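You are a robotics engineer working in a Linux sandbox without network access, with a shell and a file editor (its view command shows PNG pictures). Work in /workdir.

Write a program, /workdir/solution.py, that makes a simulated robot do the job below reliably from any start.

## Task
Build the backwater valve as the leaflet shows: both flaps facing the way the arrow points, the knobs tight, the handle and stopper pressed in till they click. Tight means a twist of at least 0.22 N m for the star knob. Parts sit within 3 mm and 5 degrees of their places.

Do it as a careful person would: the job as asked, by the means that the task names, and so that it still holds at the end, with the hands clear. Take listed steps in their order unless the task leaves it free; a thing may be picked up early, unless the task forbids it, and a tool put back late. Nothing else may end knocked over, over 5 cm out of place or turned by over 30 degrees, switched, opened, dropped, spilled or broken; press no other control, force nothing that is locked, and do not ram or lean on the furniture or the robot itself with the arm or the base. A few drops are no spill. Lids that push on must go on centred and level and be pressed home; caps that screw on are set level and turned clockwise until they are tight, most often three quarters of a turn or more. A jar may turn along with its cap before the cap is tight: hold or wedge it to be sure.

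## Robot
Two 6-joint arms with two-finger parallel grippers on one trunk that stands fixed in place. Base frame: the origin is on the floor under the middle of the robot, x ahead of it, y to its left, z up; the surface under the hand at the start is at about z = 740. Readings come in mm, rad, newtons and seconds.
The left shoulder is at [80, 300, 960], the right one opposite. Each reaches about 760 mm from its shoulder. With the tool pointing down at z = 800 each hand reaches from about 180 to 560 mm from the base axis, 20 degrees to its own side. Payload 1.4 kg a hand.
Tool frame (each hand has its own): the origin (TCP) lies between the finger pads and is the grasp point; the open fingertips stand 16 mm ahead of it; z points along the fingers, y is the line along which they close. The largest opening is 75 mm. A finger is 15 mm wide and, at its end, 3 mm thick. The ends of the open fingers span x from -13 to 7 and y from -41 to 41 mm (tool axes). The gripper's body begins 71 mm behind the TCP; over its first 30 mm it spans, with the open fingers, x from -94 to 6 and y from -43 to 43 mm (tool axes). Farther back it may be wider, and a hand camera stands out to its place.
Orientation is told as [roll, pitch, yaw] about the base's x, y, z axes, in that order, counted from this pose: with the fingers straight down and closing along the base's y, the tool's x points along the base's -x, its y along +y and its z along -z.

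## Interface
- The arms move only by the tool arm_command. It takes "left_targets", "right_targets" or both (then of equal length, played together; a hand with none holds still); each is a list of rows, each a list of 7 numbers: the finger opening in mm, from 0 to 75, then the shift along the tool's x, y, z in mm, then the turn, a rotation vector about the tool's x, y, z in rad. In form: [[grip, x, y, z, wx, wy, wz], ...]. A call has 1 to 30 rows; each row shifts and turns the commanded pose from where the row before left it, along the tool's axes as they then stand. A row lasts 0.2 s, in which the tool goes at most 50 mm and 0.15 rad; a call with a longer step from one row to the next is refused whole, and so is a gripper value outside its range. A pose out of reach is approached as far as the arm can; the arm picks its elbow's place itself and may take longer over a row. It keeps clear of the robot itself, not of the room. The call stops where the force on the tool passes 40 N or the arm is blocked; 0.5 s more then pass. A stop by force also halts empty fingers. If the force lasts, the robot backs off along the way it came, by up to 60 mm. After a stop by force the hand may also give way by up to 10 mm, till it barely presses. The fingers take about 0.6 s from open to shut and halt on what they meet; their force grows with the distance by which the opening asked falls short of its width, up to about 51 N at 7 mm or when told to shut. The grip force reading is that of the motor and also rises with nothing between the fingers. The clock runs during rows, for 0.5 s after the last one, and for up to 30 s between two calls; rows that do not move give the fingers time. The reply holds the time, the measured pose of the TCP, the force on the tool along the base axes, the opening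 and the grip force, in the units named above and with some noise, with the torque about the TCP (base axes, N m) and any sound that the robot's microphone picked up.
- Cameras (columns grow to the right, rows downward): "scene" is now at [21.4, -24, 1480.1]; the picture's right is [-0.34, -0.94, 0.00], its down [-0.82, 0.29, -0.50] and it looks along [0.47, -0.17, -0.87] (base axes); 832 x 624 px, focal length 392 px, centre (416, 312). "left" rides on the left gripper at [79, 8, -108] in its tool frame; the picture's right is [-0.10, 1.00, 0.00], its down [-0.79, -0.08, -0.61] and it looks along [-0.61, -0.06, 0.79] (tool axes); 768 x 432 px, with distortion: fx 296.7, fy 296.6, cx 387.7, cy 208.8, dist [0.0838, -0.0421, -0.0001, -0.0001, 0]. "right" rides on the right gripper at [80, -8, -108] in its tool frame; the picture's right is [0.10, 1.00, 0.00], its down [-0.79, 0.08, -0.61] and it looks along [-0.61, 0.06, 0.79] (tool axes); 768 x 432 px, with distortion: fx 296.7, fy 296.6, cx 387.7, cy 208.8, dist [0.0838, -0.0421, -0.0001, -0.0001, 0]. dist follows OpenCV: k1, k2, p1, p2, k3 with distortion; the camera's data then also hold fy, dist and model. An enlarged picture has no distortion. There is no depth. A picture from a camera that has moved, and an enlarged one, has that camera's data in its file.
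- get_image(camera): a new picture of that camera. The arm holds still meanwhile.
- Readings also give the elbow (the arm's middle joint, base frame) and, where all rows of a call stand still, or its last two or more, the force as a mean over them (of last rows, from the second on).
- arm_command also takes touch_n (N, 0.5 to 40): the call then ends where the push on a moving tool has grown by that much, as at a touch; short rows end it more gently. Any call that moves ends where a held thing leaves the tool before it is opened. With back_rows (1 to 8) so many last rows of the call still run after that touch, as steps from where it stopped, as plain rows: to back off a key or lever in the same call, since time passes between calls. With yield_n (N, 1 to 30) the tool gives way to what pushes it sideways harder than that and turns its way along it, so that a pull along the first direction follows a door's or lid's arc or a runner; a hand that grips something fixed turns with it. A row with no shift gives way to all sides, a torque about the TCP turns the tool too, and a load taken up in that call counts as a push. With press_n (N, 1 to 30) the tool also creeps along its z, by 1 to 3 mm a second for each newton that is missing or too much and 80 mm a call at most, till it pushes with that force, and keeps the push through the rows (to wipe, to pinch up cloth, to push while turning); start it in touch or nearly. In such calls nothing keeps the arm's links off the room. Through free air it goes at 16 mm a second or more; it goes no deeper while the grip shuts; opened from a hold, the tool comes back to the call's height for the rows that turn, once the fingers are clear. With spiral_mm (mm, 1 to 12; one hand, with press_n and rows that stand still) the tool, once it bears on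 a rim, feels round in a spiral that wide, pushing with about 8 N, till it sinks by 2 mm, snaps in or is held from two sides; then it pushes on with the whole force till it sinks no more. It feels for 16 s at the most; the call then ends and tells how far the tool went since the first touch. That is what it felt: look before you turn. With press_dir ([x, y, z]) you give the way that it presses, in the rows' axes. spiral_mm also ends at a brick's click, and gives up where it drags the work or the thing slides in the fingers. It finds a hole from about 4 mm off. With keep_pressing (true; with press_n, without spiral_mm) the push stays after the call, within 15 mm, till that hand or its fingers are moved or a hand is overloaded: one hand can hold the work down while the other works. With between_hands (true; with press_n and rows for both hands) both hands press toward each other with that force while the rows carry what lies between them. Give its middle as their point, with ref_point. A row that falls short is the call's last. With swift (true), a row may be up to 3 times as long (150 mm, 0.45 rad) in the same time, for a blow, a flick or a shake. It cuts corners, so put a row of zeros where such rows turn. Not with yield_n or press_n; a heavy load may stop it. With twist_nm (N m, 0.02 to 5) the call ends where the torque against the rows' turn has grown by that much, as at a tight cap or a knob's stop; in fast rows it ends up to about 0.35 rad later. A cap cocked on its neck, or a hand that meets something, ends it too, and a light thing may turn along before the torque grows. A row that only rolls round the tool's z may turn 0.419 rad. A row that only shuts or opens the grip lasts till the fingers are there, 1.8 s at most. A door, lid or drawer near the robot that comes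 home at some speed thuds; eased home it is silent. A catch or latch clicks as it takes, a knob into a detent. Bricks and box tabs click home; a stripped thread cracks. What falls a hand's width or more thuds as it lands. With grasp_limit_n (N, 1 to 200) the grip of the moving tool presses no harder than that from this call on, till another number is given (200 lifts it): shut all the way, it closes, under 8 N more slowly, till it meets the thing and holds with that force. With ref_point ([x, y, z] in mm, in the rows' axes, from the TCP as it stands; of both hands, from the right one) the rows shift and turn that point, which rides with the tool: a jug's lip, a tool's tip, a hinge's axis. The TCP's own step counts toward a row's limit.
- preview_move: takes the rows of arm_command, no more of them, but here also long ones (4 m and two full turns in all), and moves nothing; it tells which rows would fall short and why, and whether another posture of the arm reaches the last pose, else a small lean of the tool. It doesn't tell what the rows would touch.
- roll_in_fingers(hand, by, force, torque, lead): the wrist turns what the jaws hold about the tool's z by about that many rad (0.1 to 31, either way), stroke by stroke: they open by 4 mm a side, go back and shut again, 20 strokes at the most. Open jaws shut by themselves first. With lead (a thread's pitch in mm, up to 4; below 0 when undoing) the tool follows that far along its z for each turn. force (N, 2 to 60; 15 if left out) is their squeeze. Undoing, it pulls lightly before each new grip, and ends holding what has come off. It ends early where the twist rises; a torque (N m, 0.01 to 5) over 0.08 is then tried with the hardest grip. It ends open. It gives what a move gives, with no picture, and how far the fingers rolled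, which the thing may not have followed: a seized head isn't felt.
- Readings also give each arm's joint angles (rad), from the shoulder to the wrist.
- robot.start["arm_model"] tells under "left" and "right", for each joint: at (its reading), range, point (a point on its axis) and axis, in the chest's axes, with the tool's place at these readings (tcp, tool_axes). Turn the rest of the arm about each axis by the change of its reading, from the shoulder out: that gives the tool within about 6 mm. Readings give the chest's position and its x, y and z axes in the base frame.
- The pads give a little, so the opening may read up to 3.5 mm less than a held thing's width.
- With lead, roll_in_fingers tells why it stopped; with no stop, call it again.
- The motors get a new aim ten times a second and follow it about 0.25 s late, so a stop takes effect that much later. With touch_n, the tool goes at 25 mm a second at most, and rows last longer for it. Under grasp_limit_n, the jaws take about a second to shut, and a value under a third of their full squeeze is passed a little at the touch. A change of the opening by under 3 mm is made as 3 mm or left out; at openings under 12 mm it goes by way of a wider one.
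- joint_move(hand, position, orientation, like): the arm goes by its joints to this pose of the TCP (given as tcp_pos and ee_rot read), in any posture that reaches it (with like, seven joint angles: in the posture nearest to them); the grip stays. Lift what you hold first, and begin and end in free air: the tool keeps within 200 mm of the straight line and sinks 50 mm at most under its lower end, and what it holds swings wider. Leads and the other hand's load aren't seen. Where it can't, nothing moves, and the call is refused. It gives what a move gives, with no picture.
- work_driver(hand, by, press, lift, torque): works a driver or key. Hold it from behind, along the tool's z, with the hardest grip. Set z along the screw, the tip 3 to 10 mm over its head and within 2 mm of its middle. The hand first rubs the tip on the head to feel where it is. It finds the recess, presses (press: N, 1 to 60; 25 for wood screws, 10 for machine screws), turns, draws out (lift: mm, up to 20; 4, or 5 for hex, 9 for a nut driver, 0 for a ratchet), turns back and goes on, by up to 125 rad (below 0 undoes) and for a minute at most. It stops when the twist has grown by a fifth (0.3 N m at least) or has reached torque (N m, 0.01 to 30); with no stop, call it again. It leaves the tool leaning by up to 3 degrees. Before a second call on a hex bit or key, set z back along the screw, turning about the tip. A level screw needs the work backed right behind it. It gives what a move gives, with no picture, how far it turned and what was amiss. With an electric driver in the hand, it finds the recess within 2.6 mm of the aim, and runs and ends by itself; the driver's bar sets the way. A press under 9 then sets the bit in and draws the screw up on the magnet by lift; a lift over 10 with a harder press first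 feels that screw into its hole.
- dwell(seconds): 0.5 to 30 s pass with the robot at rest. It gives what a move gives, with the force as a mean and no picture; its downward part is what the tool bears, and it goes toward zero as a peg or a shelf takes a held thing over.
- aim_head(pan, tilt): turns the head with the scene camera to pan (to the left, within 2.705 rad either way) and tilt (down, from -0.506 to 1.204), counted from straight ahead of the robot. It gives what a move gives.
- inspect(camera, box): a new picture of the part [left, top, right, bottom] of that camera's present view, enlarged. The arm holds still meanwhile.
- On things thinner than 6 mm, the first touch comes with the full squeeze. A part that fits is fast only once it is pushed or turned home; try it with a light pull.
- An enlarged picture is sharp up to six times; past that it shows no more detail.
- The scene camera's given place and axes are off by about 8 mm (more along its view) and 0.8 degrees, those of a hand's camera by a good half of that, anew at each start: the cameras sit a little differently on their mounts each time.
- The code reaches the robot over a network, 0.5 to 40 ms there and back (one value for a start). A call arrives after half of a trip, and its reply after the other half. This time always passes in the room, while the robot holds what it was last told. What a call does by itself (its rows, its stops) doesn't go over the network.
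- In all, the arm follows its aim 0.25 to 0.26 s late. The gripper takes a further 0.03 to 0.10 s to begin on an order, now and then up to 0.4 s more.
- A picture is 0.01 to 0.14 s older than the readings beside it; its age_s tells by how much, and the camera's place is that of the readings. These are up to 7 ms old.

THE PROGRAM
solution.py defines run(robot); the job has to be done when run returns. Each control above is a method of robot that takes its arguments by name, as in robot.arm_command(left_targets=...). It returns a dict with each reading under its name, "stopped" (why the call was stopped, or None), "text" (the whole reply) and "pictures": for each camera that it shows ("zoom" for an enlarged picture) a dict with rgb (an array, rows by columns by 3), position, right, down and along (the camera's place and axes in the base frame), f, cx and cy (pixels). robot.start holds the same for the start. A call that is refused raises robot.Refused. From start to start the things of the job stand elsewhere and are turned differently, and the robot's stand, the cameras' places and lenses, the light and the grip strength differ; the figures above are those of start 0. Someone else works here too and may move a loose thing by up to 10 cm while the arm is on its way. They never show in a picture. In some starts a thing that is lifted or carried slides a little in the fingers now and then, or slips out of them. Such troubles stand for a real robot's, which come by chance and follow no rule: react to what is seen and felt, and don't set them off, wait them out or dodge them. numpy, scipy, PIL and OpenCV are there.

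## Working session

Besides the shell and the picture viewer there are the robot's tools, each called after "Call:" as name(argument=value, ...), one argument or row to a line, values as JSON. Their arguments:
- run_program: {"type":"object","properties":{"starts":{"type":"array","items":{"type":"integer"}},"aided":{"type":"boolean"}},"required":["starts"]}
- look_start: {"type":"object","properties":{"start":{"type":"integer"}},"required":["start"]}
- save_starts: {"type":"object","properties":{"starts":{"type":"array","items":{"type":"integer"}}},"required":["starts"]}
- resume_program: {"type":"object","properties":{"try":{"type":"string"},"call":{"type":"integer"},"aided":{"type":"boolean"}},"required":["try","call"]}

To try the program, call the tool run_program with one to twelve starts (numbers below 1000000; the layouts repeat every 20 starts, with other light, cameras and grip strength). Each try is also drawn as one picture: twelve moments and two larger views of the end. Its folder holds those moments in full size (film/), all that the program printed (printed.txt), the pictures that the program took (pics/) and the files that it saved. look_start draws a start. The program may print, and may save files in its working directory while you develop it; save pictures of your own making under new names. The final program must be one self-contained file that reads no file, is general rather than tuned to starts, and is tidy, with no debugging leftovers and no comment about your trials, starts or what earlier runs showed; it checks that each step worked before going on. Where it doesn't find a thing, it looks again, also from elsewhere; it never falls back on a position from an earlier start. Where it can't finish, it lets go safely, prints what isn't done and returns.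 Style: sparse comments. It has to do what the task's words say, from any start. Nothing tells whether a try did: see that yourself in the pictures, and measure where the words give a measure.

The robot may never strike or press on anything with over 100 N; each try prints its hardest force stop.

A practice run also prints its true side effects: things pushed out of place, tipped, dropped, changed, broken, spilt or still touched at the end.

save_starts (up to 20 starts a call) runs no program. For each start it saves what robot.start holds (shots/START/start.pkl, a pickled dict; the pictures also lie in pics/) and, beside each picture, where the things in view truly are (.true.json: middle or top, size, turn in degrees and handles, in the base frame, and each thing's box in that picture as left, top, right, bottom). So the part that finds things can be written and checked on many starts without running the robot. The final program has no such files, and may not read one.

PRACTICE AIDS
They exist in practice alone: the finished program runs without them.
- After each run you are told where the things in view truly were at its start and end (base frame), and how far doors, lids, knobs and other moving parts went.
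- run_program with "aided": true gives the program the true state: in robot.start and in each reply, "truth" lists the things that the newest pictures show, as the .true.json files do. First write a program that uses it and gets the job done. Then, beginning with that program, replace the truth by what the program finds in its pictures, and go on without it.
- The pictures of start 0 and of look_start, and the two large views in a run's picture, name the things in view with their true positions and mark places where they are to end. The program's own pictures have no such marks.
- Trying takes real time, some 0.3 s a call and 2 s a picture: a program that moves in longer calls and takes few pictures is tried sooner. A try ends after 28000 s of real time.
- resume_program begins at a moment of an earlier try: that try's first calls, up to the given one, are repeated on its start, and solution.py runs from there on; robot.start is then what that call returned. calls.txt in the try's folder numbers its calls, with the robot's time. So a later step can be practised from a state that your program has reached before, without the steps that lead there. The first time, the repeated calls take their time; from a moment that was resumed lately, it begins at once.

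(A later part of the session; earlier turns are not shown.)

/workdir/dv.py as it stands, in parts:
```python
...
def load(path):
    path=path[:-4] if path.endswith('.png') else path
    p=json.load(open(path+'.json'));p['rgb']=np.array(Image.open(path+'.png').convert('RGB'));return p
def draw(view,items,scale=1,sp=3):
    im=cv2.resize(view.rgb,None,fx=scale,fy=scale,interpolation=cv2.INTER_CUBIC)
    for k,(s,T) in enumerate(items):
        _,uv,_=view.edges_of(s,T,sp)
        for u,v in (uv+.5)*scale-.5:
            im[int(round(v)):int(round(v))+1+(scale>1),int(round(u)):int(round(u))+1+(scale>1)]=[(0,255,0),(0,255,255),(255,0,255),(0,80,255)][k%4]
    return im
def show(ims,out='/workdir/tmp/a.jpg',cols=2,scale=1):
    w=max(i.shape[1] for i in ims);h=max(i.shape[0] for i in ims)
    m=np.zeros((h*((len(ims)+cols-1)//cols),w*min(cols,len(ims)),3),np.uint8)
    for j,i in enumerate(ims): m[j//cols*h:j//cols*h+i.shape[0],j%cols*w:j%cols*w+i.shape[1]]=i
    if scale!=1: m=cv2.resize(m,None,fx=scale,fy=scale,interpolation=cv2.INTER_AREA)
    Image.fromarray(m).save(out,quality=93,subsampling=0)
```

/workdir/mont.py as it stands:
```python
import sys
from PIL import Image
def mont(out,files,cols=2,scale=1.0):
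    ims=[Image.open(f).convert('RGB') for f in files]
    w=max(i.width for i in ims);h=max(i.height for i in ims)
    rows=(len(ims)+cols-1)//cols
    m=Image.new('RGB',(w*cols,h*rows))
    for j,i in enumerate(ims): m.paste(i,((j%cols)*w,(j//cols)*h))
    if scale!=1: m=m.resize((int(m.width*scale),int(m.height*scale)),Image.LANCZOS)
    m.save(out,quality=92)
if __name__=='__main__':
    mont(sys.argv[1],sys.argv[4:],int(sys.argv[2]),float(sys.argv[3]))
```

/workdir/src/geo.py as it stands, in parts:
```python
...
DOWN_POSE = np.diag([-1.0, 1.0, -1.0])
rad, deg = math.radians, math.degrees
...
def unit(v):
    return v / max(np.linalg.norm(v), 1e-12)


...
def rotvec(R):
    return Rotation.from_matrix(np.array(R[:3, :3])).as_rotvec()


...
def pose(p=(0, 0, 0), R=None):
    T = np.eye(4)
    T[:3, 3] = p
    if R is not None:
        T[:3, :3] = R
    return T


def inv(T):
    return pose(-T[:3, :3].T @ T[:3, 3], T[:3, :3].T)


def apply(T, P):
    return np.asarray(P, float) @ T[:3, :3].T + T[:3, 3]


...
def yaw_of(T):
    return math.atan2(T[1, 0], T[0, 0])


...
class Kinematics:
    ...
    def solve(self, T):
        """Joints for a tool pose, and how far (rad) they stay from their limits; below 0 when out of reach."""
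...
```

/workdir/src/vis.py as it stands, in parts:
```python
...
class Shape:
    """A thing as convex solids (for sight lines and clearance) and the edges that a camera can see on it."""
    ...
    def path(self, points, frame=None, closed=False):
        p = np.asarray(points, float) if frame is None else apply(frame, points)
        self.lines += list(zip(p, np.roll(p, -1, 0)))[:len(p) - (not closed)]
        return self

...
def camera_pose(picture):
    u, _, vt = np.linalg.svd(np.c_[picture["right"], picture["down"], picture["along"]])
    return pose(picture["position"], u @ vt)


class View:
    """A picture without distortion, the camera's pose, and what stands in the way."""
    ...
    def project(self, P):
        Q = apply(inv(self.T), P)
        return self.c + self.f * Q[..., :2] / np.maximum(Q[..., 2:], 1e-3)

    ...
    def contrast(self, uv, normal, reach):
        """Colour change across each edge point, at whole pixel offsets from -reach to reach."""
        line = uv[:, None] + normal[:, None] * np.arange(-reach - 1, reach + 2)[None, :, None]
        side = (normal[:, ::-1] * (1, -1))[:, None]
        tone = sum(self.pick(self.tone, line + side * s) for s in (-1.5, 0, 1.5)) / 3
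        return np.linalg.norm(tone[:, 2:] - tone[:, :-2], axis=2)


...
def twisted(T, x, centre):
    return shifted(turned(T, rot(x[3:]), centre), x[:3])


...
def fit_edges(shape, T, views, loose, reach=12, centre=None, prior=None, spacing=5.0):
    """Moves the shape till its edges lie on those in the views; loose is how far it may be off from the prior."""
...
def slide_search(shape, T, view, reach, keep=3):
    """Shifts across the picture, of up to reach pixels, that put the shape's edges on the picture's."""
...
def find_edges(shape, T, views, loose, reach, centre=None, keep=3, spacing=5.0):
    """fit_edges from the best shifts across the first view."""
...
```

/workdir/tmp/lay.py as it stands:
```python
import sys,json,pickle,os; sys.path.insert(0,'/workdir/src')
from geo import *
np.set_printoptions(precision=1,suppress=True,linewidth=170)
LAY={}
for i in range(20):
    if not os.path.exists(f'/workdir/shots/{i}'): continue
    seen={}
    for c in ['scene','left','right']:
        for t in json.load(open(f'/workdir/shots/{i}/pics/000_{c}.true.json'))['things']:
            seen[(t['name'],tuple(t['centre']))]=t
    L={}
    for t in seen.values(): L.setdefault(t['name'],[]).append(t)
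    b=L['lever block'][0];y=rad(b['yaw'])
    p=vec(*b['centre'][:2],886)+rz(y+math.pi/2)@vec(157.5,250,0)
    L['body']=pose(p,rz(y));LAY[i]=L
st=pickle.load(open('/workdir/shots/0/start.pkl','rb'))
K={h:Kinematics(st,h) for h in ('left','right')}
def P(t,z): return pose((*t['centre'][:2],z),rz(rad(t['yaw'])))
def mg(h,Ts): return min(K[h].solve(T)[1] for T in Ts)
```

```bash
cd /workdir && ls shots/1 shots/1/pics runs/002_start1/pics && cat shots/1/pics/000_scene.true.json | head -c 3000; python3 -c "
exec(open('tmp/lay.py').read())
for i,L in LAY.items():
    B=L['body'];print(i,'body',B[:2,3],round(deg(yaw_of(B))))
    for n,v in L.items():
        if n!='body': print('    ',n,[(round(t['centre'][0]),round(t['centre'][1]),round(t['yaw'])) for t in v],end=';')
    print()
"
```

```text
runs/002_start1/pics:
000_left.json
000_left.png
000_right.json
000_right.png
000_scene.json
000_scene.png
001_zoom.json
001_zoom.png
002_zoom.json
002_zoom.png
003_zoom.json
003_zoom.png
004_zoom.json
004_zoom.png
005_zoom.json
005_zoom.png
006_zoom.json
006_zoom.png
007_zoom.json
007_zoom.png
008_zoom.json
008_zoom.png
009_zoom.json
009_zoom.png
010_zoom.json
010_zoom.png
011_zoom.json
011_zoom.png

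shots/1:
pics
start.pkl

shots/1/pics:
000_left.json
000_left.png
000_left.true.json
000_right.json
000_right.png
000_right.true.json
000_scene.json
000_scene.png
000_scene.true.json
{"time_s": 0.0, "things": [{"name": "steel flap gate", "centre": [682.0, 186.0, 815.0], "size": [19.0, 124.0, 130.0], "yaw": 166.0, "tilt": 2, "foot_top_z": [750.0, 880.0], "box": [247, 266, 308, 302]}, {"name": "black flap gate", "centre": [749.0, 169.0, 815.0], "size": [19.0, 124.0, 130.0], "yaw": 166.0, "tilt": 2, "foot_top_z": [750.0, 880.0], "box": [256, 246, 313, 282]}, {"name": "lid gasket", "centre": [492.0, 208.0, 757.0], "size": [220.0, 180.0, 3.0], "yaw": -87.0, "tilt": 0, "foot_top_z": [756.0, 759.0], "box": [226, 324, 330, 413]}, {"name": "backwater valve lid", "centre": [588.0, -475.0, 758.0], "size": [224.0, 184.0, 36.0], "yaw": -177.0, "tilt": 0, "foot_top_z": [740.0, 776.0], "box": [486, 254, 584, 329]}, {"name": "star knob", "centre": [379.0, -66.0, 753.0], "size": [37.0, 38.0, 26.0], "yaw": -54.0, "tilt": 0, "foot_top_z": [740.0, 766.0], "box": [393, 376, 410, 394]}, {"name": "star knob", "centre": [345.0, -141.0, 753.0], "size": [37.0, 38.0, 26.0], "yaw": 150.0, "tilt": 0, "foot_top_z": [740.0, 766.0], "box": [430, 382, 447, 400]}, {"name": "star knob", "centre": [410.0, -425.0, 753.0], "size": [37.0, 38.0, 26.0], "yaw": -139.0, "tilt": 0, "foot_top_z": [740.0, 766.0], "box": [535, 335, 553, 351]}, {"name": "star knob", "centre": [440.0, -189.0, 753.0], "size": [37.0, 38.0, 26.0], "yaw": 155.0, "tilt": 0, "foot_top_z": [740.0, 766.0], "box": [440, 342, 456, 359]}, {"name": "locking handle", "centre": [450.0, -280.0, 769.0], "size": [56.0, 22.0, 58.0], "yaw": -72.0, "tilt": 0, "foot_top_z": [740.0, 798.0], "box": [473, 326, 496, 346]}, {"name": "test stopper", "centre": [406.0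, -558.0, 756.0], "size": [35.0, 35.0, 32.0], "yaw": 105.0, "tilt": 0, "foot_top_z": [740.0, 772.0], "box": [587, 327, 603, 342]}, {"name": "gasket rest", "centre": [492.0, 208.0, 748.0], "size": [130.0, 176.0, 16.0], "yaw": -87.0, "tilt": 0, "foot_top_z": [740.0, 756.0], "box": [248, 336, 311, 409]}, {"name": "lever block", "centre": [415.0, -340.0, 757.0], "size": [70.0, 70.0, 34.0], "yaw": -90.0, "tilt": 0, "foot_top_z": [740.0, 774.0], "box": [491, 330, 532, 367]}, {"name": "gate rack", "centre": [720.0, 176.0, 762.0], "size": [120.0, 140.0, 45.0], "yaw": -14.0, "tilt": 0, "foot_top_z": [740.0, 785.0], "box": [256, 270, 321, 311]}]}0 body [ 472.5 -340. ] -90
     steel flap gate [(507, 26, 149)];     black flap gate [(567, -10, 149)];     lid gasket [(316, -26, -89)];     backwater valve lid [(491, -680, -89)];     star knob [(324, -227, 170), (346, -496, -99), (633, -273, 78), (340, -401, -122)];     locking handle [(270, -476, -80)];     gasket rest [(316, -26, -89)];     lever block [(315, -590, -90)];     gate rack [(541, 6, -31)];
1 body [572.5 -90. ] -90
     steel flap gate [(682, 186, 166)];     black flap gate [(749, 169, 166)];     lid gasket [(492, 208, -87)];     backwater valve lid [(588, -475, -177)];     star knob [(379, -66, -54), (345, -141, 150), (410, -425, -139), (440, -189, 155)];     locking handle [(450, -280, -72)];     test stopper [(406, -558, 105)];     gasket rest [(492, 208, -87)];     lever block [(415, -340, -90)];     gate rack [(720, 176, -14)];
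2 body [572.5 -40. ] -90
     steel flap gate [(567, 204, -178)];     black flap gate [(637, 206, -178)];     lid gasket [(404, 229, -90)];     backwater valve lid [(600, -415, 85)];     star knob [(350, 65, 76), (357, -31, 53), (398, -177, 10), (416, 48, -129)];     locking handle [(481, -221, -95)];     test stopper [(434, -75, -91)];     lever block [(415, -290, -90)];     gasket rest [(404, 229, -90)];     gate rack [(607, 205, 2)];
3 body [572.5  10. ] -90
     steel flap gate [(721, 319, 150)];     black flap gate [(782, 285, 150)];     lid gasket [(436, 358, -99)];     backwater valve lid [(599, -301, -96)];     star knob [(411, -15, 117), (408, 188, -29), (342, -120, -77), (374, 76, -25)];     locking handle [(365, -343, 123)];     test stopper [(448, -371, -13)];     lever block [(415, -240, -90)];     gasket rest [(436, 358, -99)];     gate rack [(756, 300, -30)];
4 body [433.6 376.1] -45
     steel flap gate [(273, 640, -157)];     black flap gate [(338, 668, -157)];     lid gasket [(155, 467, -27)];     backwater valve lid [(672, 136, 129)];     star knob [(441, 176, 56), (344, 135, -94), (264, 307, 86)];     locking handle [(459, 26, -146)];     test stopper [(621, -30, 175)];     lever block [(499, 88, -45)];     backwater valve leaflet [(845, 381, -56)];     gasket rest [(155, 467, -27)];
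5 body [572.5 -40. ] -90
     steel flap gate [(705, 171, 176)];     black flap gate [(775, 165, 176)];     lid gasket [(472, 269, -125)];     backwater valve lid [(589, -345, -85)];     star knob [(438, 7, 137), (363, 49, 168), (384, -67, -121), (395, -482, 6)];     locking handle [(355, -208, 153)];     test stopper [(446, -192, -176)];     lever block [(415, -290, -90)];     gasket rest [(472, 269, -125)];     gate rack [(745, 168, -4)];
6 body [ 572.5 -140. ] -90
     steel flap gate [(625, 199, 165)];     black flap gate [(693, 181, 165)];     lid gasket [(433, 191, -87)];     backwater valve lid [(585, -431, 2)];     star knob [(396, -115, -107), (419, -208, -44), (399, -34, -7), (332, -424, 144)];     locking handle [(400, -288, 109)];     test stopper [(433, -516, 75)];     lever block [(415, -390, -90)];     gasket rest [(433, 191, -87)];     gate rack [(664, 188, -15)];
8 body [572.5 -40. ] -90
     steel flap gate [(643, 226, -176)];     black flap gate [(713, 231, -176)];     lid gasket [(411, 234, -87)];     backwater valve lid [(577, -368, -83)];     star knob [(550, 185, -64), (381, -381, -15), (379, -2, 59)];     locking handle [(359, -112, 144)];     test stopper [(455, -180, 74)];     lever block [(415, -290, -90)];     gasket rest [(411, 234, -87)];     gate rack [(683, 229, 4)];
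9 body [572.5 -90. ] -90
     steel flap gate [(658, 230, 149)];     black flap gate [(718, 194, 149)];     lid gasket [(479, 280, -81)];     backwater valve lid [(596, -416, 0)];     star knob [(425, -271, 100), (342, -71, -168), (373, -190, -160), (474, 88, 137)];     locking handle [(382, -424, 174)];     test stopper [(436, -96, 176)];     lever block [(415, -340, -90)];     gasket rest [(479, 280, -81)];     gate rack [(692, 209, -31)];
10 body [572.5 -40. ] -90
     steel flap gate [(659, 274, 144)];     black flap gate [(716, 232, 144)];     lid gasket [(441, 305, -73)];     backwater valve lid [(600, -486, 85)];     star knob [(322, 12, -152), (394, 18, -115), (339, -319, -133), (384, -424, 82)];     locking handle [(387, -200, -167)];     test stopper [(551, -306, -69)];     lever block [(415, -290, -90)];     gasket rest [(441, 305, -73)];     gate rack [(692, 250, -36)];
11 body [572.5  10. ] -90
     steel flap gate [(691, 302, -160)];     black flap gate [(757, 326, -160)];     lid gasket [(449, 373, -76)];     backwater valve lid [(611, -295, -91)];     star knob [(397, 171, 180), (434, -338, -110), (440, -61, -75), (411, 81, -2)];     locking handle [(349, -91, -30)];     test stopper [(442, -453, -21)];     lever block [(415, -240, -90)];     gasket rest [(449, 373, -76)];     gate rack [(728, 316, 20)];
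12 body [572.5 -90. ] -90
     steel flap gate [(669, 121, -147)];     black flap gate [(728, 159, -147)];     lid gasket [(504, 255, -87)];     backwater valve lid [(506, -514, 82)];     star knob [(404, 40, 163), (407, -51, 5), (384, -143, -179), (325, 13, -177)];     locking handle [(416, -216, -81)];     test stopper [(361, -451, 81)];     lever block [(415, -340, -90)];     gasket rest [(504, 255, -87)];     gate rack [(703, 143, 33)];     backwater valve leaflet [(838, -405, -111)];
13 body [362.6 447.1] -45
     steel flap gate [(223, 718, -123)];     black flap gate [(261, 777, -123)];     lid gasket [(61, 534, -39)];     backwater valve lid [(593, 235, -46)];     star knob [(319, 292, 9), (351, 638, -161), (334, 152, -44)];     locking handle [(675, 64, 42)];     test stopper [(474, 64, -63)];     lever block [(428, 159, -45)];     backwater valve leaflet [(760, 456, -62)];
14 body [472.5 260. ] -90
     steel flap gate [(500, 593, -167)];     black flap gate [(569, 609, -167)];     lid gasket [(340, 597, -92)];     backwater valve lid [(484, -93, -93)];     star knob [(268, 375, 85), (332, 159, -63), (657, 266, 53), (289, 83, 168)];     locking handle [(298, -141, -152)];     test stopper [(230, -48, 69)];     gasket rest [(340, 597, -92)];     lever block [(315, 10, -90)];     gate rack [(539, 602, 13)];     backwater valve leaflet [(770, -83, -108)];
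15 body [ 376.1 -433.6] -135
     steel flap gate [(653, -296, 144)];     black flap gate [(709, -337, 144)];     lid gasket [(506, -167, -166)];     backwater valve lid [(133, -705, -140)];     star knob [(291, -312, 1), (233, -264, 58), (203, -335, 76)];     locking handle [(352, -625, 61)];     test stopper [(-28, -609, -125)];     lever block [(88, -499, -135)];     backwater valve leaflet [(381, -843, -143)];
16 body [572.5  10. ] -90
     steel flap gate [(674, 309, 160)];     black flap gate [(740, 285, 160)];     lid gasket [(479, 338, -68)];     backwater valve lid [(574, -423, 179)];     star knob [(356, 9, -99), (436, 16, 96), (418, 111, 52), (339, -232, 71)];     locking handle [(418, -165, 83)];     test stopper [(495, -276, -61)];     lever block [(415, -240, -90)];     gasket rest [(479, 338, -68)];     gate rack [(712, 295, -20)];
17 body [572.5 -40. ] -90
     steel flap gate [(612, 216, 177)];     black flap gate [(682, 213, 177)];     lid gasket [(424, 290, -96)];     backwater valve lid [(604, -325, -83)];     star knob [(422, 112, 124), (375, -68, -79), (328, -209, 175), (400, 22, -96)];     locking handle [(434, -401, 77)];     test stopper [(447, -489, 97)];     lever block [(415, -290, -90)];     gasket rest [(424, 290, -96)];     gate rack [(652, 214, -3)];
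18 body [572.5 -90. ] -90
     steel flap gate [(676, 229, 167)];     black flap gate [(744, 213, 167)];     lid gasket [(481, 235, -72)];     backwater valve lid [(561, -489, 0)];     star knob [(448, -192, -115), (520, -305, -174), (370, -437, -135)];     locking handle [(370, -65, 121)];     test stopper [(400, -510, -165)];     lever block [(415, -340, -90)];     gasket rest [(481, 235, -72)];     gate rack [(715, 220, -13)];
19 body [572.5  10. ] -90
     steel flap gate [(682, 276, 155)];     black flap gate [(746, 247, 155)];     lid gasket [(469, 318, -89)];     backwater valve lid [(496, -432, -77)];     star knob [(413, -34, 49), (447, 50, 8), (341, -113, 90), (400, 120, 165)];     locking handle [(573, -216, -59)];     test stopper [(432, -147, -31)];     lever block [(415, -240, -90)];     gasket rest [(469, 318, -89)];     gate rack [(718, 259, -25)];
```

View /workdir/shots/1/pics/000_scene.png

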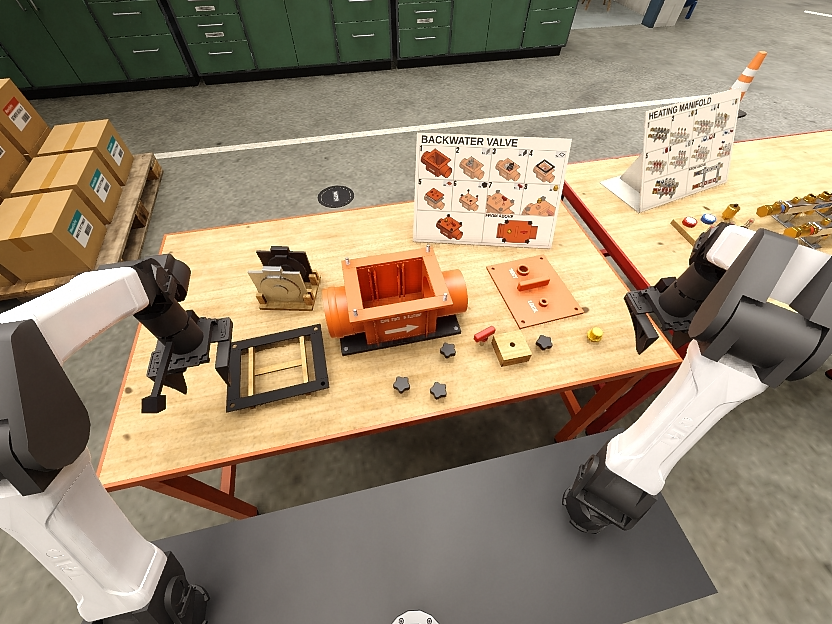

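```bash
cd /workdir && python3 mont.py tmp/a.jpg 3 0.62 runs/002_start1/pics/00[1-9]_zoom.png runs/002_start1/pics/01*_zoom.png
```

```text
(no output)
```

View /workdir/tmp/a.jpg

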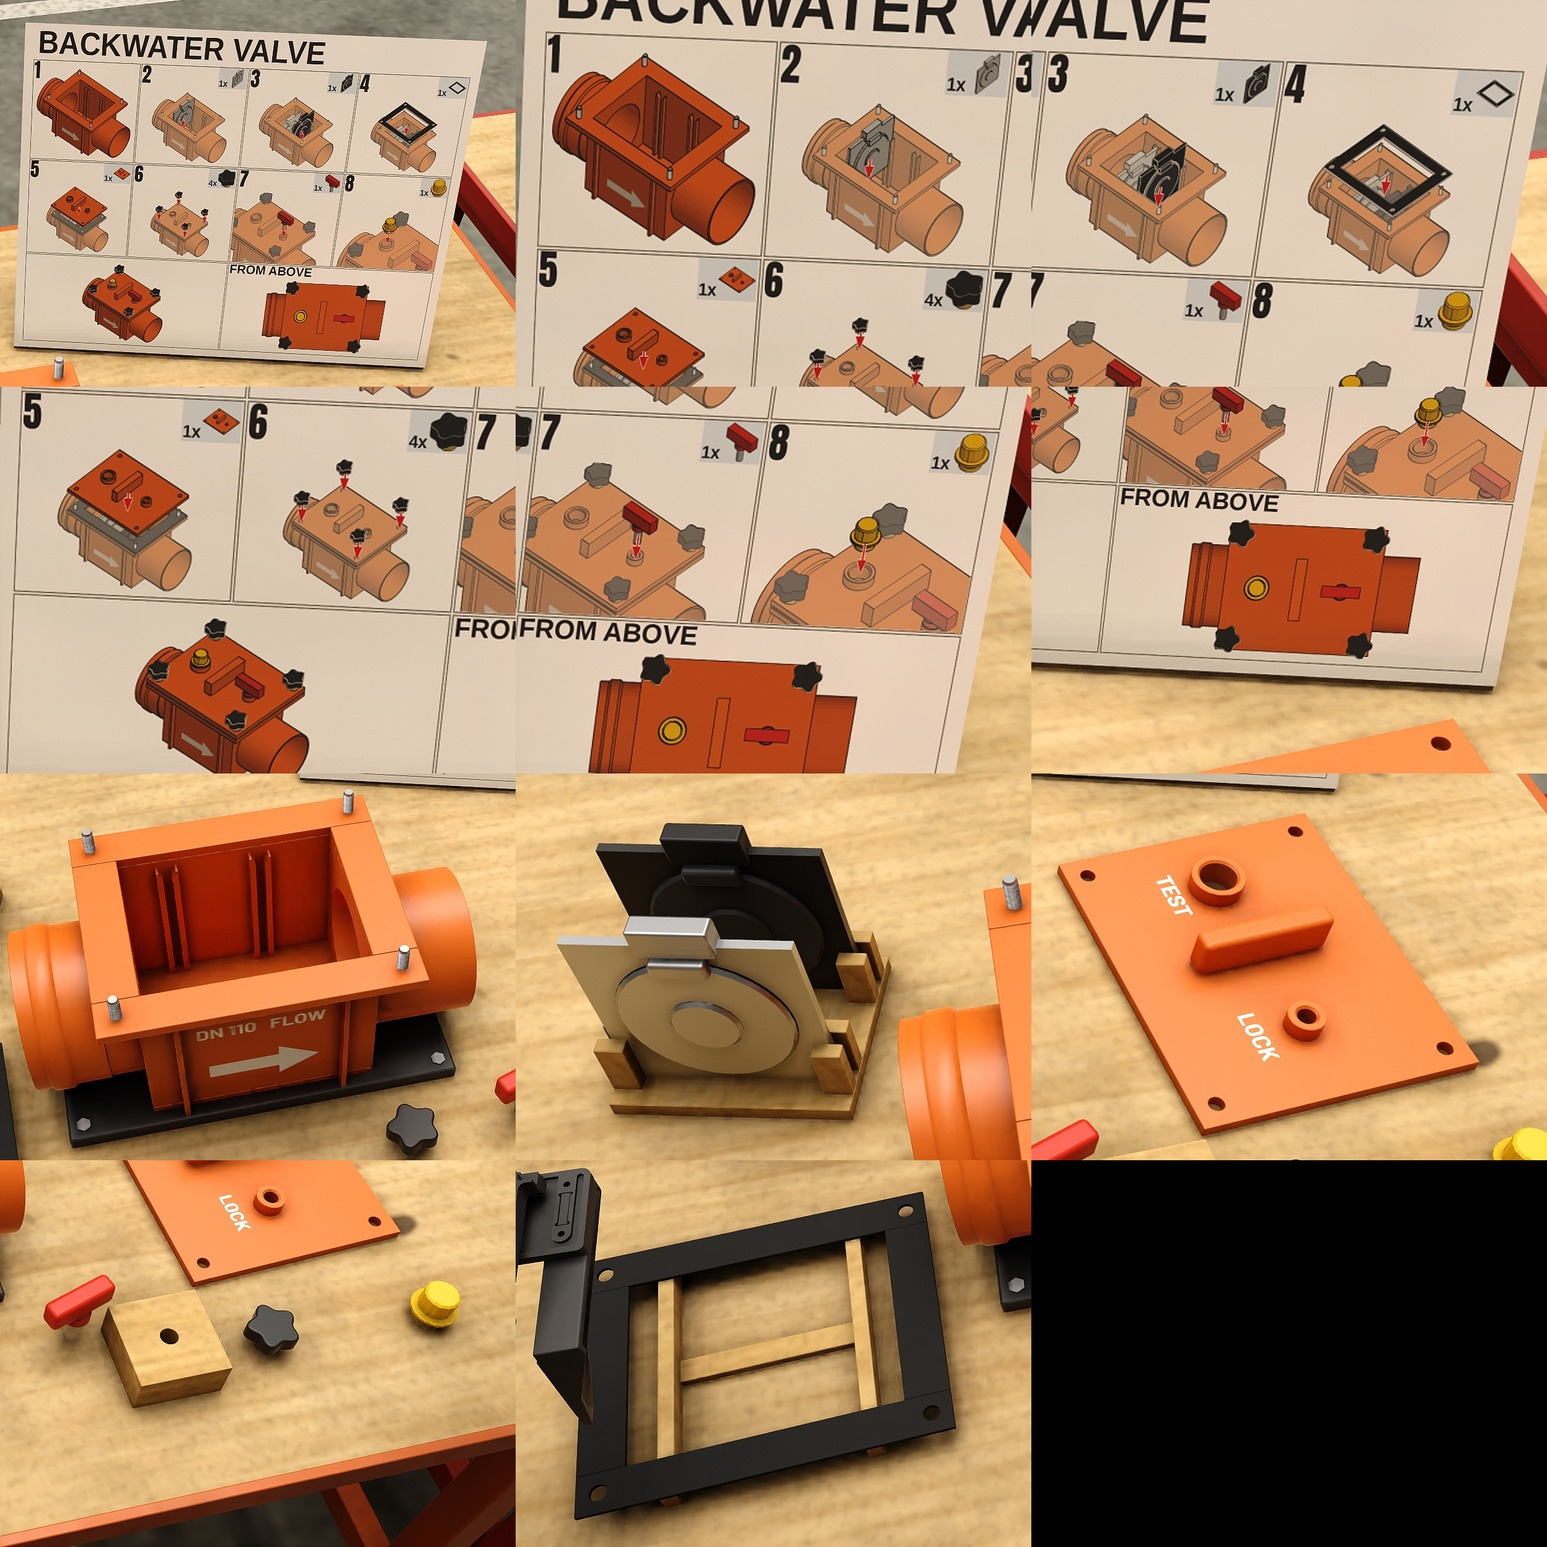

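```bash
cd /workdir && ls runs/003_start1/pics | head -60 | tr '\n' ' '; ls runs/004_start2/pics | wc -l; cat runs/004_start2/solution.py | tail -70; python3 mont.py tmp/a.jpg 2 1 shots/1/pics/000_left.png shots/1/pics/000_right.png shots/5/pics/000_left.png shots/5/pics/000_right.png
```

```text
000_left.json 000_left.png 000_right.json 000_right.png 000_scene.json 000_scene.png 003_right.json 003_right.png 050_right.json 050_right.png 053_right.json 053_right.png 055_right.json 055_right.png 057_right.json 057_right.png 059_right.json 059_right.png 062_right.json 062_right.png 064_right.json 064_right.png 066_right.json 066_right.png 069_right.json 069_right.png 122
        d,a=gap(s.cmd,T);n=n or max(1,math.ceil(max(d/step,a/ang)))
        rows=[];prev=s.cmd
        for i in range(1,n+1):
            X=blend(s.cmd,T,i/n);D=inv(prev)@X;prev=X
            rows.append([s.g,*map(float,D[:3,3]),*map(float,rotvec(D))])
        return rows
    def go(s,T,tag='',show=True,step=40,ang=.12,n=None,hold=0,**kw):
        rows=s.rows(T,step,ang,n)+[[s.g,0,0,0,0,0,0]]*hold
        t0=time.time()
        for i in range(0,len(rows),30):
            r=s.r.arm_command(**{s.h+'_targets':rows[i:i+30]},**kw)
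        s.cmd=T;s.last=r;s.report(tag,len(rows),time.time()-t0,show)
        return r
    def report(s,tag,n=0,dt=0,show=True):
        r=s.last;M=readpose(r,s.h);q=s.k.from_reading(r[s.h+'_joint angles']);qc,m=s.k.solve(s.cmd)
        LOG.append(dict(tag=tag,h=s.h,cmd=s.cmd,M=M,q=q,qc=qc,f=r[s.h+'_contact_force'],tq=r[s.h+'_ft_torque'],t=r['time_s']))
        if show: print(tag,n,'t',r['time_s'],'real %.1f'%dt,'dp',M[:3,3]-s.cmd[:3,3],'dq deg',np.degrees(q-qc),'m %.2f'%m,'F',r[s.h+'_contact_force'],r['stopped'] or '',list(r.get('pictures',{})) or '')
    def pic(s,tag,box=None):
        r=s.r.get_image(camera=s.h) if box is None else s.r.inspect(camera=s.h,box=box)
        p=dict(r['pictures'][s.h if box is None else 'zoom']);
        LOG.append(dict(tag=tag,h=s.h,pic=p,M=readpose(s.last,s.h),q=s.k.from_reading(s.last[s.h+'_joint angles']),keys=list(r.keys())))
def save(): pickle.dump(LOG,open('log.pkl','wb'))
def goq(s,q,tag='',show=True):
    q0=s.k.solve(s.cmd)[0];n=1
    while True:
        Ts=[s.k.forward(q0+(q-q0)*i/n) for i in range(n+1)]
        if all(gap(a,b)[0]<40 and gap(a,b)[1]<.13 for a,b in zip(Ts,Ts[1:])): break
        n+=1
    rows=[]
    for a,b in zip(Ts,Ts[1:]):
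        D=inv(a)@b;rows.append([s.g,*map(float,D[:3,3]),*map(float,rotvec(D))])
    rows+=[[s.g,0,0,0,0,0,0]]*2
    for i in range(0,len(rows),30): r=s.r.arm_command(**{s.h+'_targets':rows[i:i+30]})
    s.cmd=Ts[-1];s.last=r;s.report(tag,len(rows),0,show)
A.goq=goq
def mount(robot,h): return inv(readpose(robot.start,h))@camera_pose(robot.start['pictures'][h])
def box_at(T,pic,P,size,aspect):
    Q=apply(inv(T),P);u=pic['cx']+pic['f']*Q[0]/Q[2];v=pic['cy']+pic['f']*Q[1]/Q[2];w=size*pic['f']/Q[2]/2
    H,W=pic['rgb'].shape[:2];w=max(w,W/12)
    return [int(max(0,u-w)),int(max(0,v-w/aspect)),int(min(W,u+w)),int(min(H,v+w/aspect))]
def szoom(robot,P,size,tag):
    p=robot.start['pictures']['scene'];r=robot.inspect(camera='scene',box=box_at(camera_pose(p),p,P,size,4/3))
    LOG.append(dict(tag=tag,h='scene',pic=dict(r['pictures']['zoom'])))
def run(robot):
    rng=np.random.default_rng(1)
    arms={h:A(robot,h) for h in ('left','right')}
    LOG.append(dict(tag='start',h='',start=robot.start))
    park=vec(0,-.3,1.7,1.2,0,0)
    for h,a in arms.items():
        a.pic('cal');a.goq(park+vec(-1.2*a.k.sign,0,0,0,0,0),'park')
    szoom(robot,vec(572,-40,850),400,'body');szoom(robot,vec(600,-415,740),400,'lid');szoom(robot,vec(404,229,750),400,'gasket');szoom(robot,vec(415,-250,760),100,'block')
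    for h,a in arms.items():
        C=mount(robot,h);qs=[]
        while len(qs)<16:
            q=rng.uniform(a.k.low+.12,a.k.high-.12);pts,T=a.k.chain(q);c=T@C;Q=apply(inv(c),vec(572,-40,850))
            if T[2,3]<950 or c[2,3]<960 or pts[1:,2].min()<1020 or T[0,3]>680 or Q[2]<200 or Q[2]>480 or T[2,2]>0: continue
            if abs(Q[0]/Q[2])<.8 and -.55<Q[1]/Q[2]<-.1 and -.6<q[0]*a.k.sign<1.0: qs.append(q)
        qs.sort(key=lambda q:q[5])
        for q in qs:
            q0=a.k.solve(a.cmd)[0]
            if min(a.k.forward(q0+(q-q0)*s)[2,3] for s in np.linspace(0,1,20))<930: a.goq(vec(q[0],0,1.3,1.0,0,q[5]),'via')
            a.goq(q,'cal');a.pic('cal')
        a.goq(vec(q[0],0,1.3,1.0,0,0),'via')
        if h=='right':
            for y,l,s,g in ((0,0,0,75),(1.57,0,0,75),(1.57,1.4,0,75),(.8,.9,0,0),(-1.2,.9,0,30)):
                a.g=g;a.goq(a.k.solve(pose((400,-150,980),tool_axes(y,l,s)))[0],'hand');szoom(robot,apply(a.cmd,(0,0,-60)),380,'hand');a.pic('hand');szoom(robot,apply(a.cmd,(0,0,-20)),150,'hand2')
                a.pic('tips',[260,120,560,290])
        a.g=75
        a.goq(park+vec(-1.2*a.k.sign,0,0,0,0,0),'park')
    save()
```

View /workdir/tmp/a.jpg

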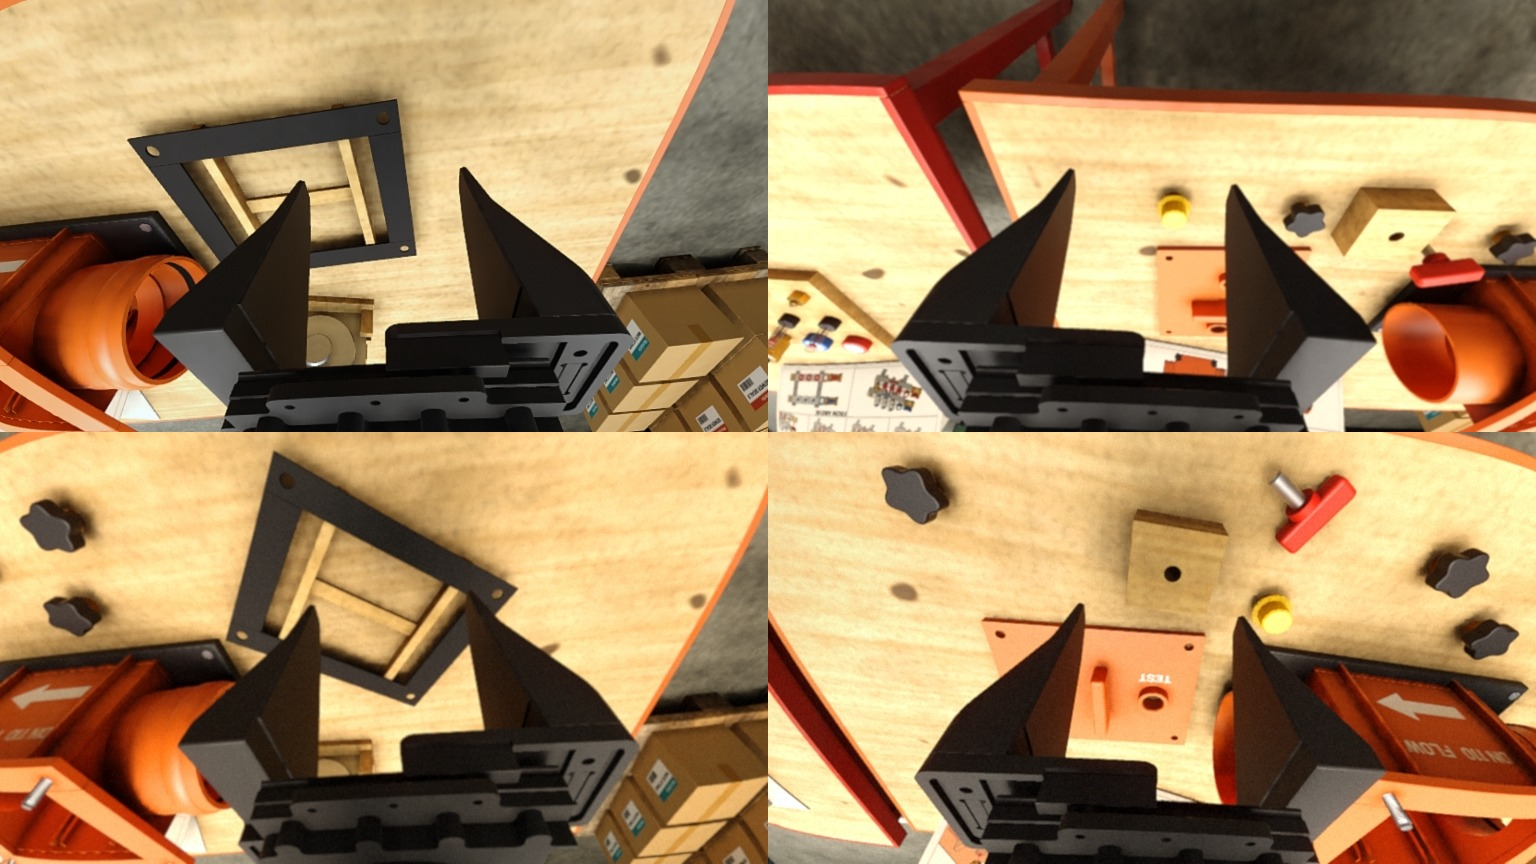

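```bash
cd /workdir && cat > tmp/t.py <<'E'
exec(open('/workdir/dv.py').read())
L=pickle.load(open('runs/004_start2/log.pkl','rb'))
ims=[e['pic']['rgb'] for e in L if e['tag'] in('tips','hand2') and 'pic' in e]
show([ims[i] for i in (0,1,2,3,4,5,8,9)],cols=4,scale=.55)
E
python3 tmp/t.py
```

```text
(no output)
```

View /workdir/tmp/a.jpg

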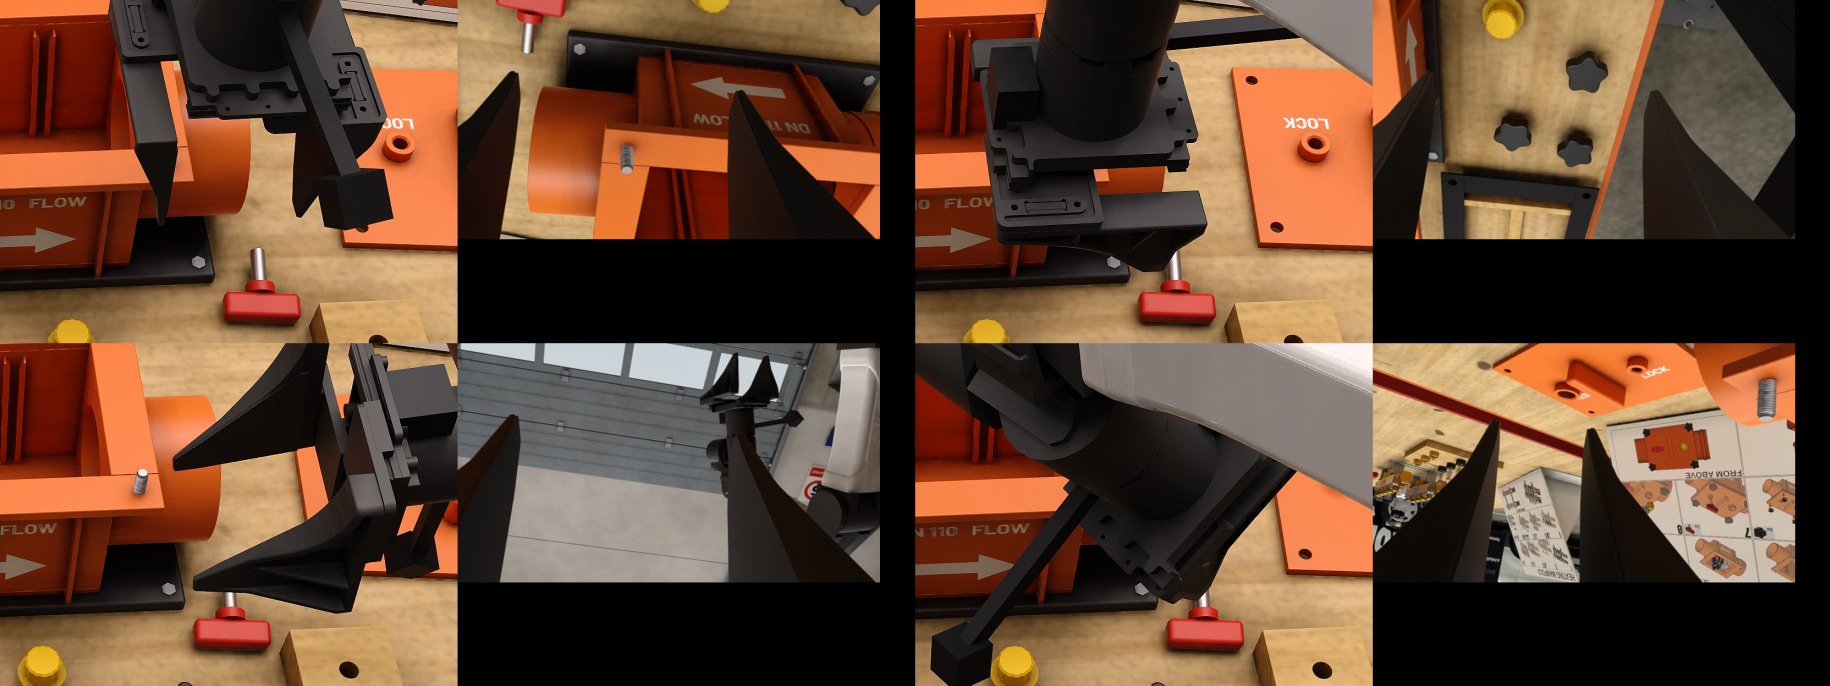

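```bash
cd /workdir && cat > tmp/fing.py <<'E'
exec(open('/workdir/dv.py').read())
def readpose(r,h): return pose(r[h+'_tcp_pos'],Rotation.from_euler('xyz',r[h+'_ee_rot']).as_matrix()@DOWN_POSE)
ZI=np.array([15.5,12,4,-4,-12,-20,-28,-36,-44]);XI=np.array([-2,-4,-10,-16,-22,-28,-35,-42,-50.])
ZO=np.array([15.5,12,4,-4,-12,-20,-28,-36,-44]);TO=np.array([2.5,3,3.5,4.5,5.7,8.5,12,16,20.])
def lines(p,g):
    xi,to,xo=p[:9],p[9:18],p[18:27];out=[]
    for s in (-1,1):
        out.append(np.c_[xi,np.full(9,s*g/2),ZI]);out.append(np.c_[xo,s*(g/2+to),ZO])
        out.append(np.array([(p[27],s*(g/2+.3),16),(p[27],s*(g/2+2.3),16)]))
    return out
def shape(p,g):
    s=Shape()
    for l in lines(p,g): s.path(l)
    return s
p0=np.r_[XI,TO,[4,5.5,6,6,6,6,6,6,6],-1.5]
D=[]
for i in range(20):
    if i==7: continue
    st=pickle.load(open(f'shots/{i}/start.pkl','rb'))
    for h in ('left','right'):
        M=inv(readpose(st,h))@camera_pose(st['pictures'][h]);D.append([View(st['pictures'][h],M),st[h+'_opening'],M,np.eye(4),h])
p=p0.copy()
for it in range(4):
    obs=[]
    for d in D:
        v,g,M,T,h=d;S=shape(p,g);c=M[:3,3]
        f=(find_edges(S,np.eye(4),[v],[4,4,4,.01,.01,.01],20,c+0*c,spacing=2) if 0 else None)
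        if it==0:
            best=None
            for _,dd in slide_search(S,np.eye(4),v,20,3):
                sh=M[:3,:3]@np.r_[dd*110/v.f,0]
                f=fit_edges(S,pose(sh),[v],[4,4,4,.01,.01,.01],8,c+sh,np.eye(4),2)
                if best is None or f.support>best.support: best=f
            f=best
        else: f=fit_edges(S,T,[v],[4,4,4,.01,.01,.01],5,apply(T,c),np.eye(4),2)
        d[3]=f.T;o=[]
        for k,l in enumerate(lines(p,g)):
            for j in range(len(l)-1):
                for s in (.17,.5,.83):
                    P=apply(f.T,l[j]+s*(l[j+1]-l[j]));uv=v.project(P);t=unit(v.project(apply(f.T,l[j+1]))-v.project(apply(f.T,l[j])));n=t[::-1]*(1,-1)
                    gg=v.contrast(uv[None],n[None],4)[0];m=gg[1:-1].argmax()+1
                    if gg[m]>.5 and gg[m]>=gg[m-1] and gg[m]>=gg[m+1]:
                        a,b,cc=gg[m-1:m+2];o.append((k,j,s,*n,uv@n+m-4+.5*(a-cc)/(a-2*b+cc)))
        obs.append(np.array(o))
    def res1(p,d,o,x):
        v,g,M,T,h=d;L=lines(p,g);P=np.array([L[int(k)][int(j)]*(1-s)+s*L[int(k)][int(j)+1] for k,j,s in o[:,:3]])
        T2=twisted(T,x,apply(T,M[:3,3]));e=np.r_[apply(T2,M[:3,3])-M[:3,3],rotvec(T2)]
        return np.r_[((v.project(apply(T2,P))*o[:,3:5]).sum(1)-o[:,5])/.6,e/[4,4,4,.008,.008,.008]]
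    H=np.diag(1/np.r_[[5]*9,[5]*9,[1.]*9,2]**2);b=H@(p0-p);rr=[]
    for d,o in zip(D,obs):
        r=res1(p,d,o,np.zeros(6));w=np.r_[1/(1+(r[:-6]/1.5)**2),np.ones(6)];rr.append(r[:-6]*.6)
        Jp=np.array([(res1(p+np.eye(28)[k]*.01,d,o,np.zeros(6))-r)/.01 for k in range(28)]).T
        Jx=np.array([(res1(p,d,o,np.eye(6)[k]*1e-4)-r)/1e-4 for k in range(6)]).T
        A=Jx.T@(w[:,None]*Jx);Bm=Jp.T@(w[:,None]*Jx)
        H+=Jp.T@(w[:,None]*Jp)-Bm@np.linalg.solve(A,Bm.T);b-=Jp.T@(w*r)-Bm@np.linalg.solve(A,Jx.T@(w*r))
    p=p+np.linalg.solve(H,b);rr=np.concatenate(rr)
    print(it,'mad',np.median(abs(rr)),'\n',p[:9],'\n',p[9:18],'\n',p[18:])
E=np.array([np.r_[apply(inv(d[3]),d[2][:3,3])-d[2][:3,3],np.degrees(rotvec(inv(d[3])))] for d in D])
for k in (0,1): print('mean',E[k::2].mean(0),'sd',E[k::2].std(0))
pickle.dump(p,open('tmp/fing.pkl','wb'))
show([draw(d[0],[(shape(p,d[1]),d[3])],3,2)[420:1050,600:1750] for d in (D[2],D[11])],cols=1)
E
python3 tmp/fing.py
```

```text
0 mad 0.7449343353509903 
 [ -0.11  -7.66 -15.58 -22.49 -27.48 -32.65 -38.16 -43.18 -48.81] 
 [-0.41  1.83  3.25  4.4   5.71  6.8  10.27 12.3  16.  ] 
 [ 4.11  4.98  4.95  5.33  5.53  7.07  7.05  8.12  7.88 -0.98]
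1 mad 0.18436815589666367 
 [  0.43  -9.48 -16.16 -22.44 -27.26 -32.35 -37.48 -42.76 -48.16] 
 [-4.67  1.85  2.89  4.02  5.61  6.17  9.5  12.01 15.19] 
 [ 4.84  4.57  5.08  5.49  5.19  7.21  7.3   8.04  8.21 -1.5 ]
2 mad 0.12528403103351593 
 [  2.51  -8.85 -15.82 -22.02 -26.85 -31.94 -37.   -42.26 -47.72] 
 [-4.61  1.8   2.83  3.92  5.61  5.96  9.36 11.87 15.03] 
 [ 3.47  4.66  5.2   5.66  5.22  7.35  7.38  8.13  8.31 -1.5 ]
3 mad 0.12313509732481975 
 [  7.07  -8.39 -15.3  -21.69 -26.45 -31.56 -36.61 -41.85 -47.39] 
 [-1.99  2.03  2.69  3.87  5.57  5.86  9.25 11.81 14.98] 
 [ 3.    4.35  5.36  5.7   5.26  7.37  7.4   8.1   8.28 -1.5 ]
mean [-0.71  0.45 -2.87 -0.19 -0.01  0.08] sd [3.79 2.68 3.93 0.28 0.3  0.25]
mean [-1.94 -0.03 -1.99  0.19 -0.03 -0.13] sd [3.12 2.31 4.27 0.27 0.26 0.26]
```

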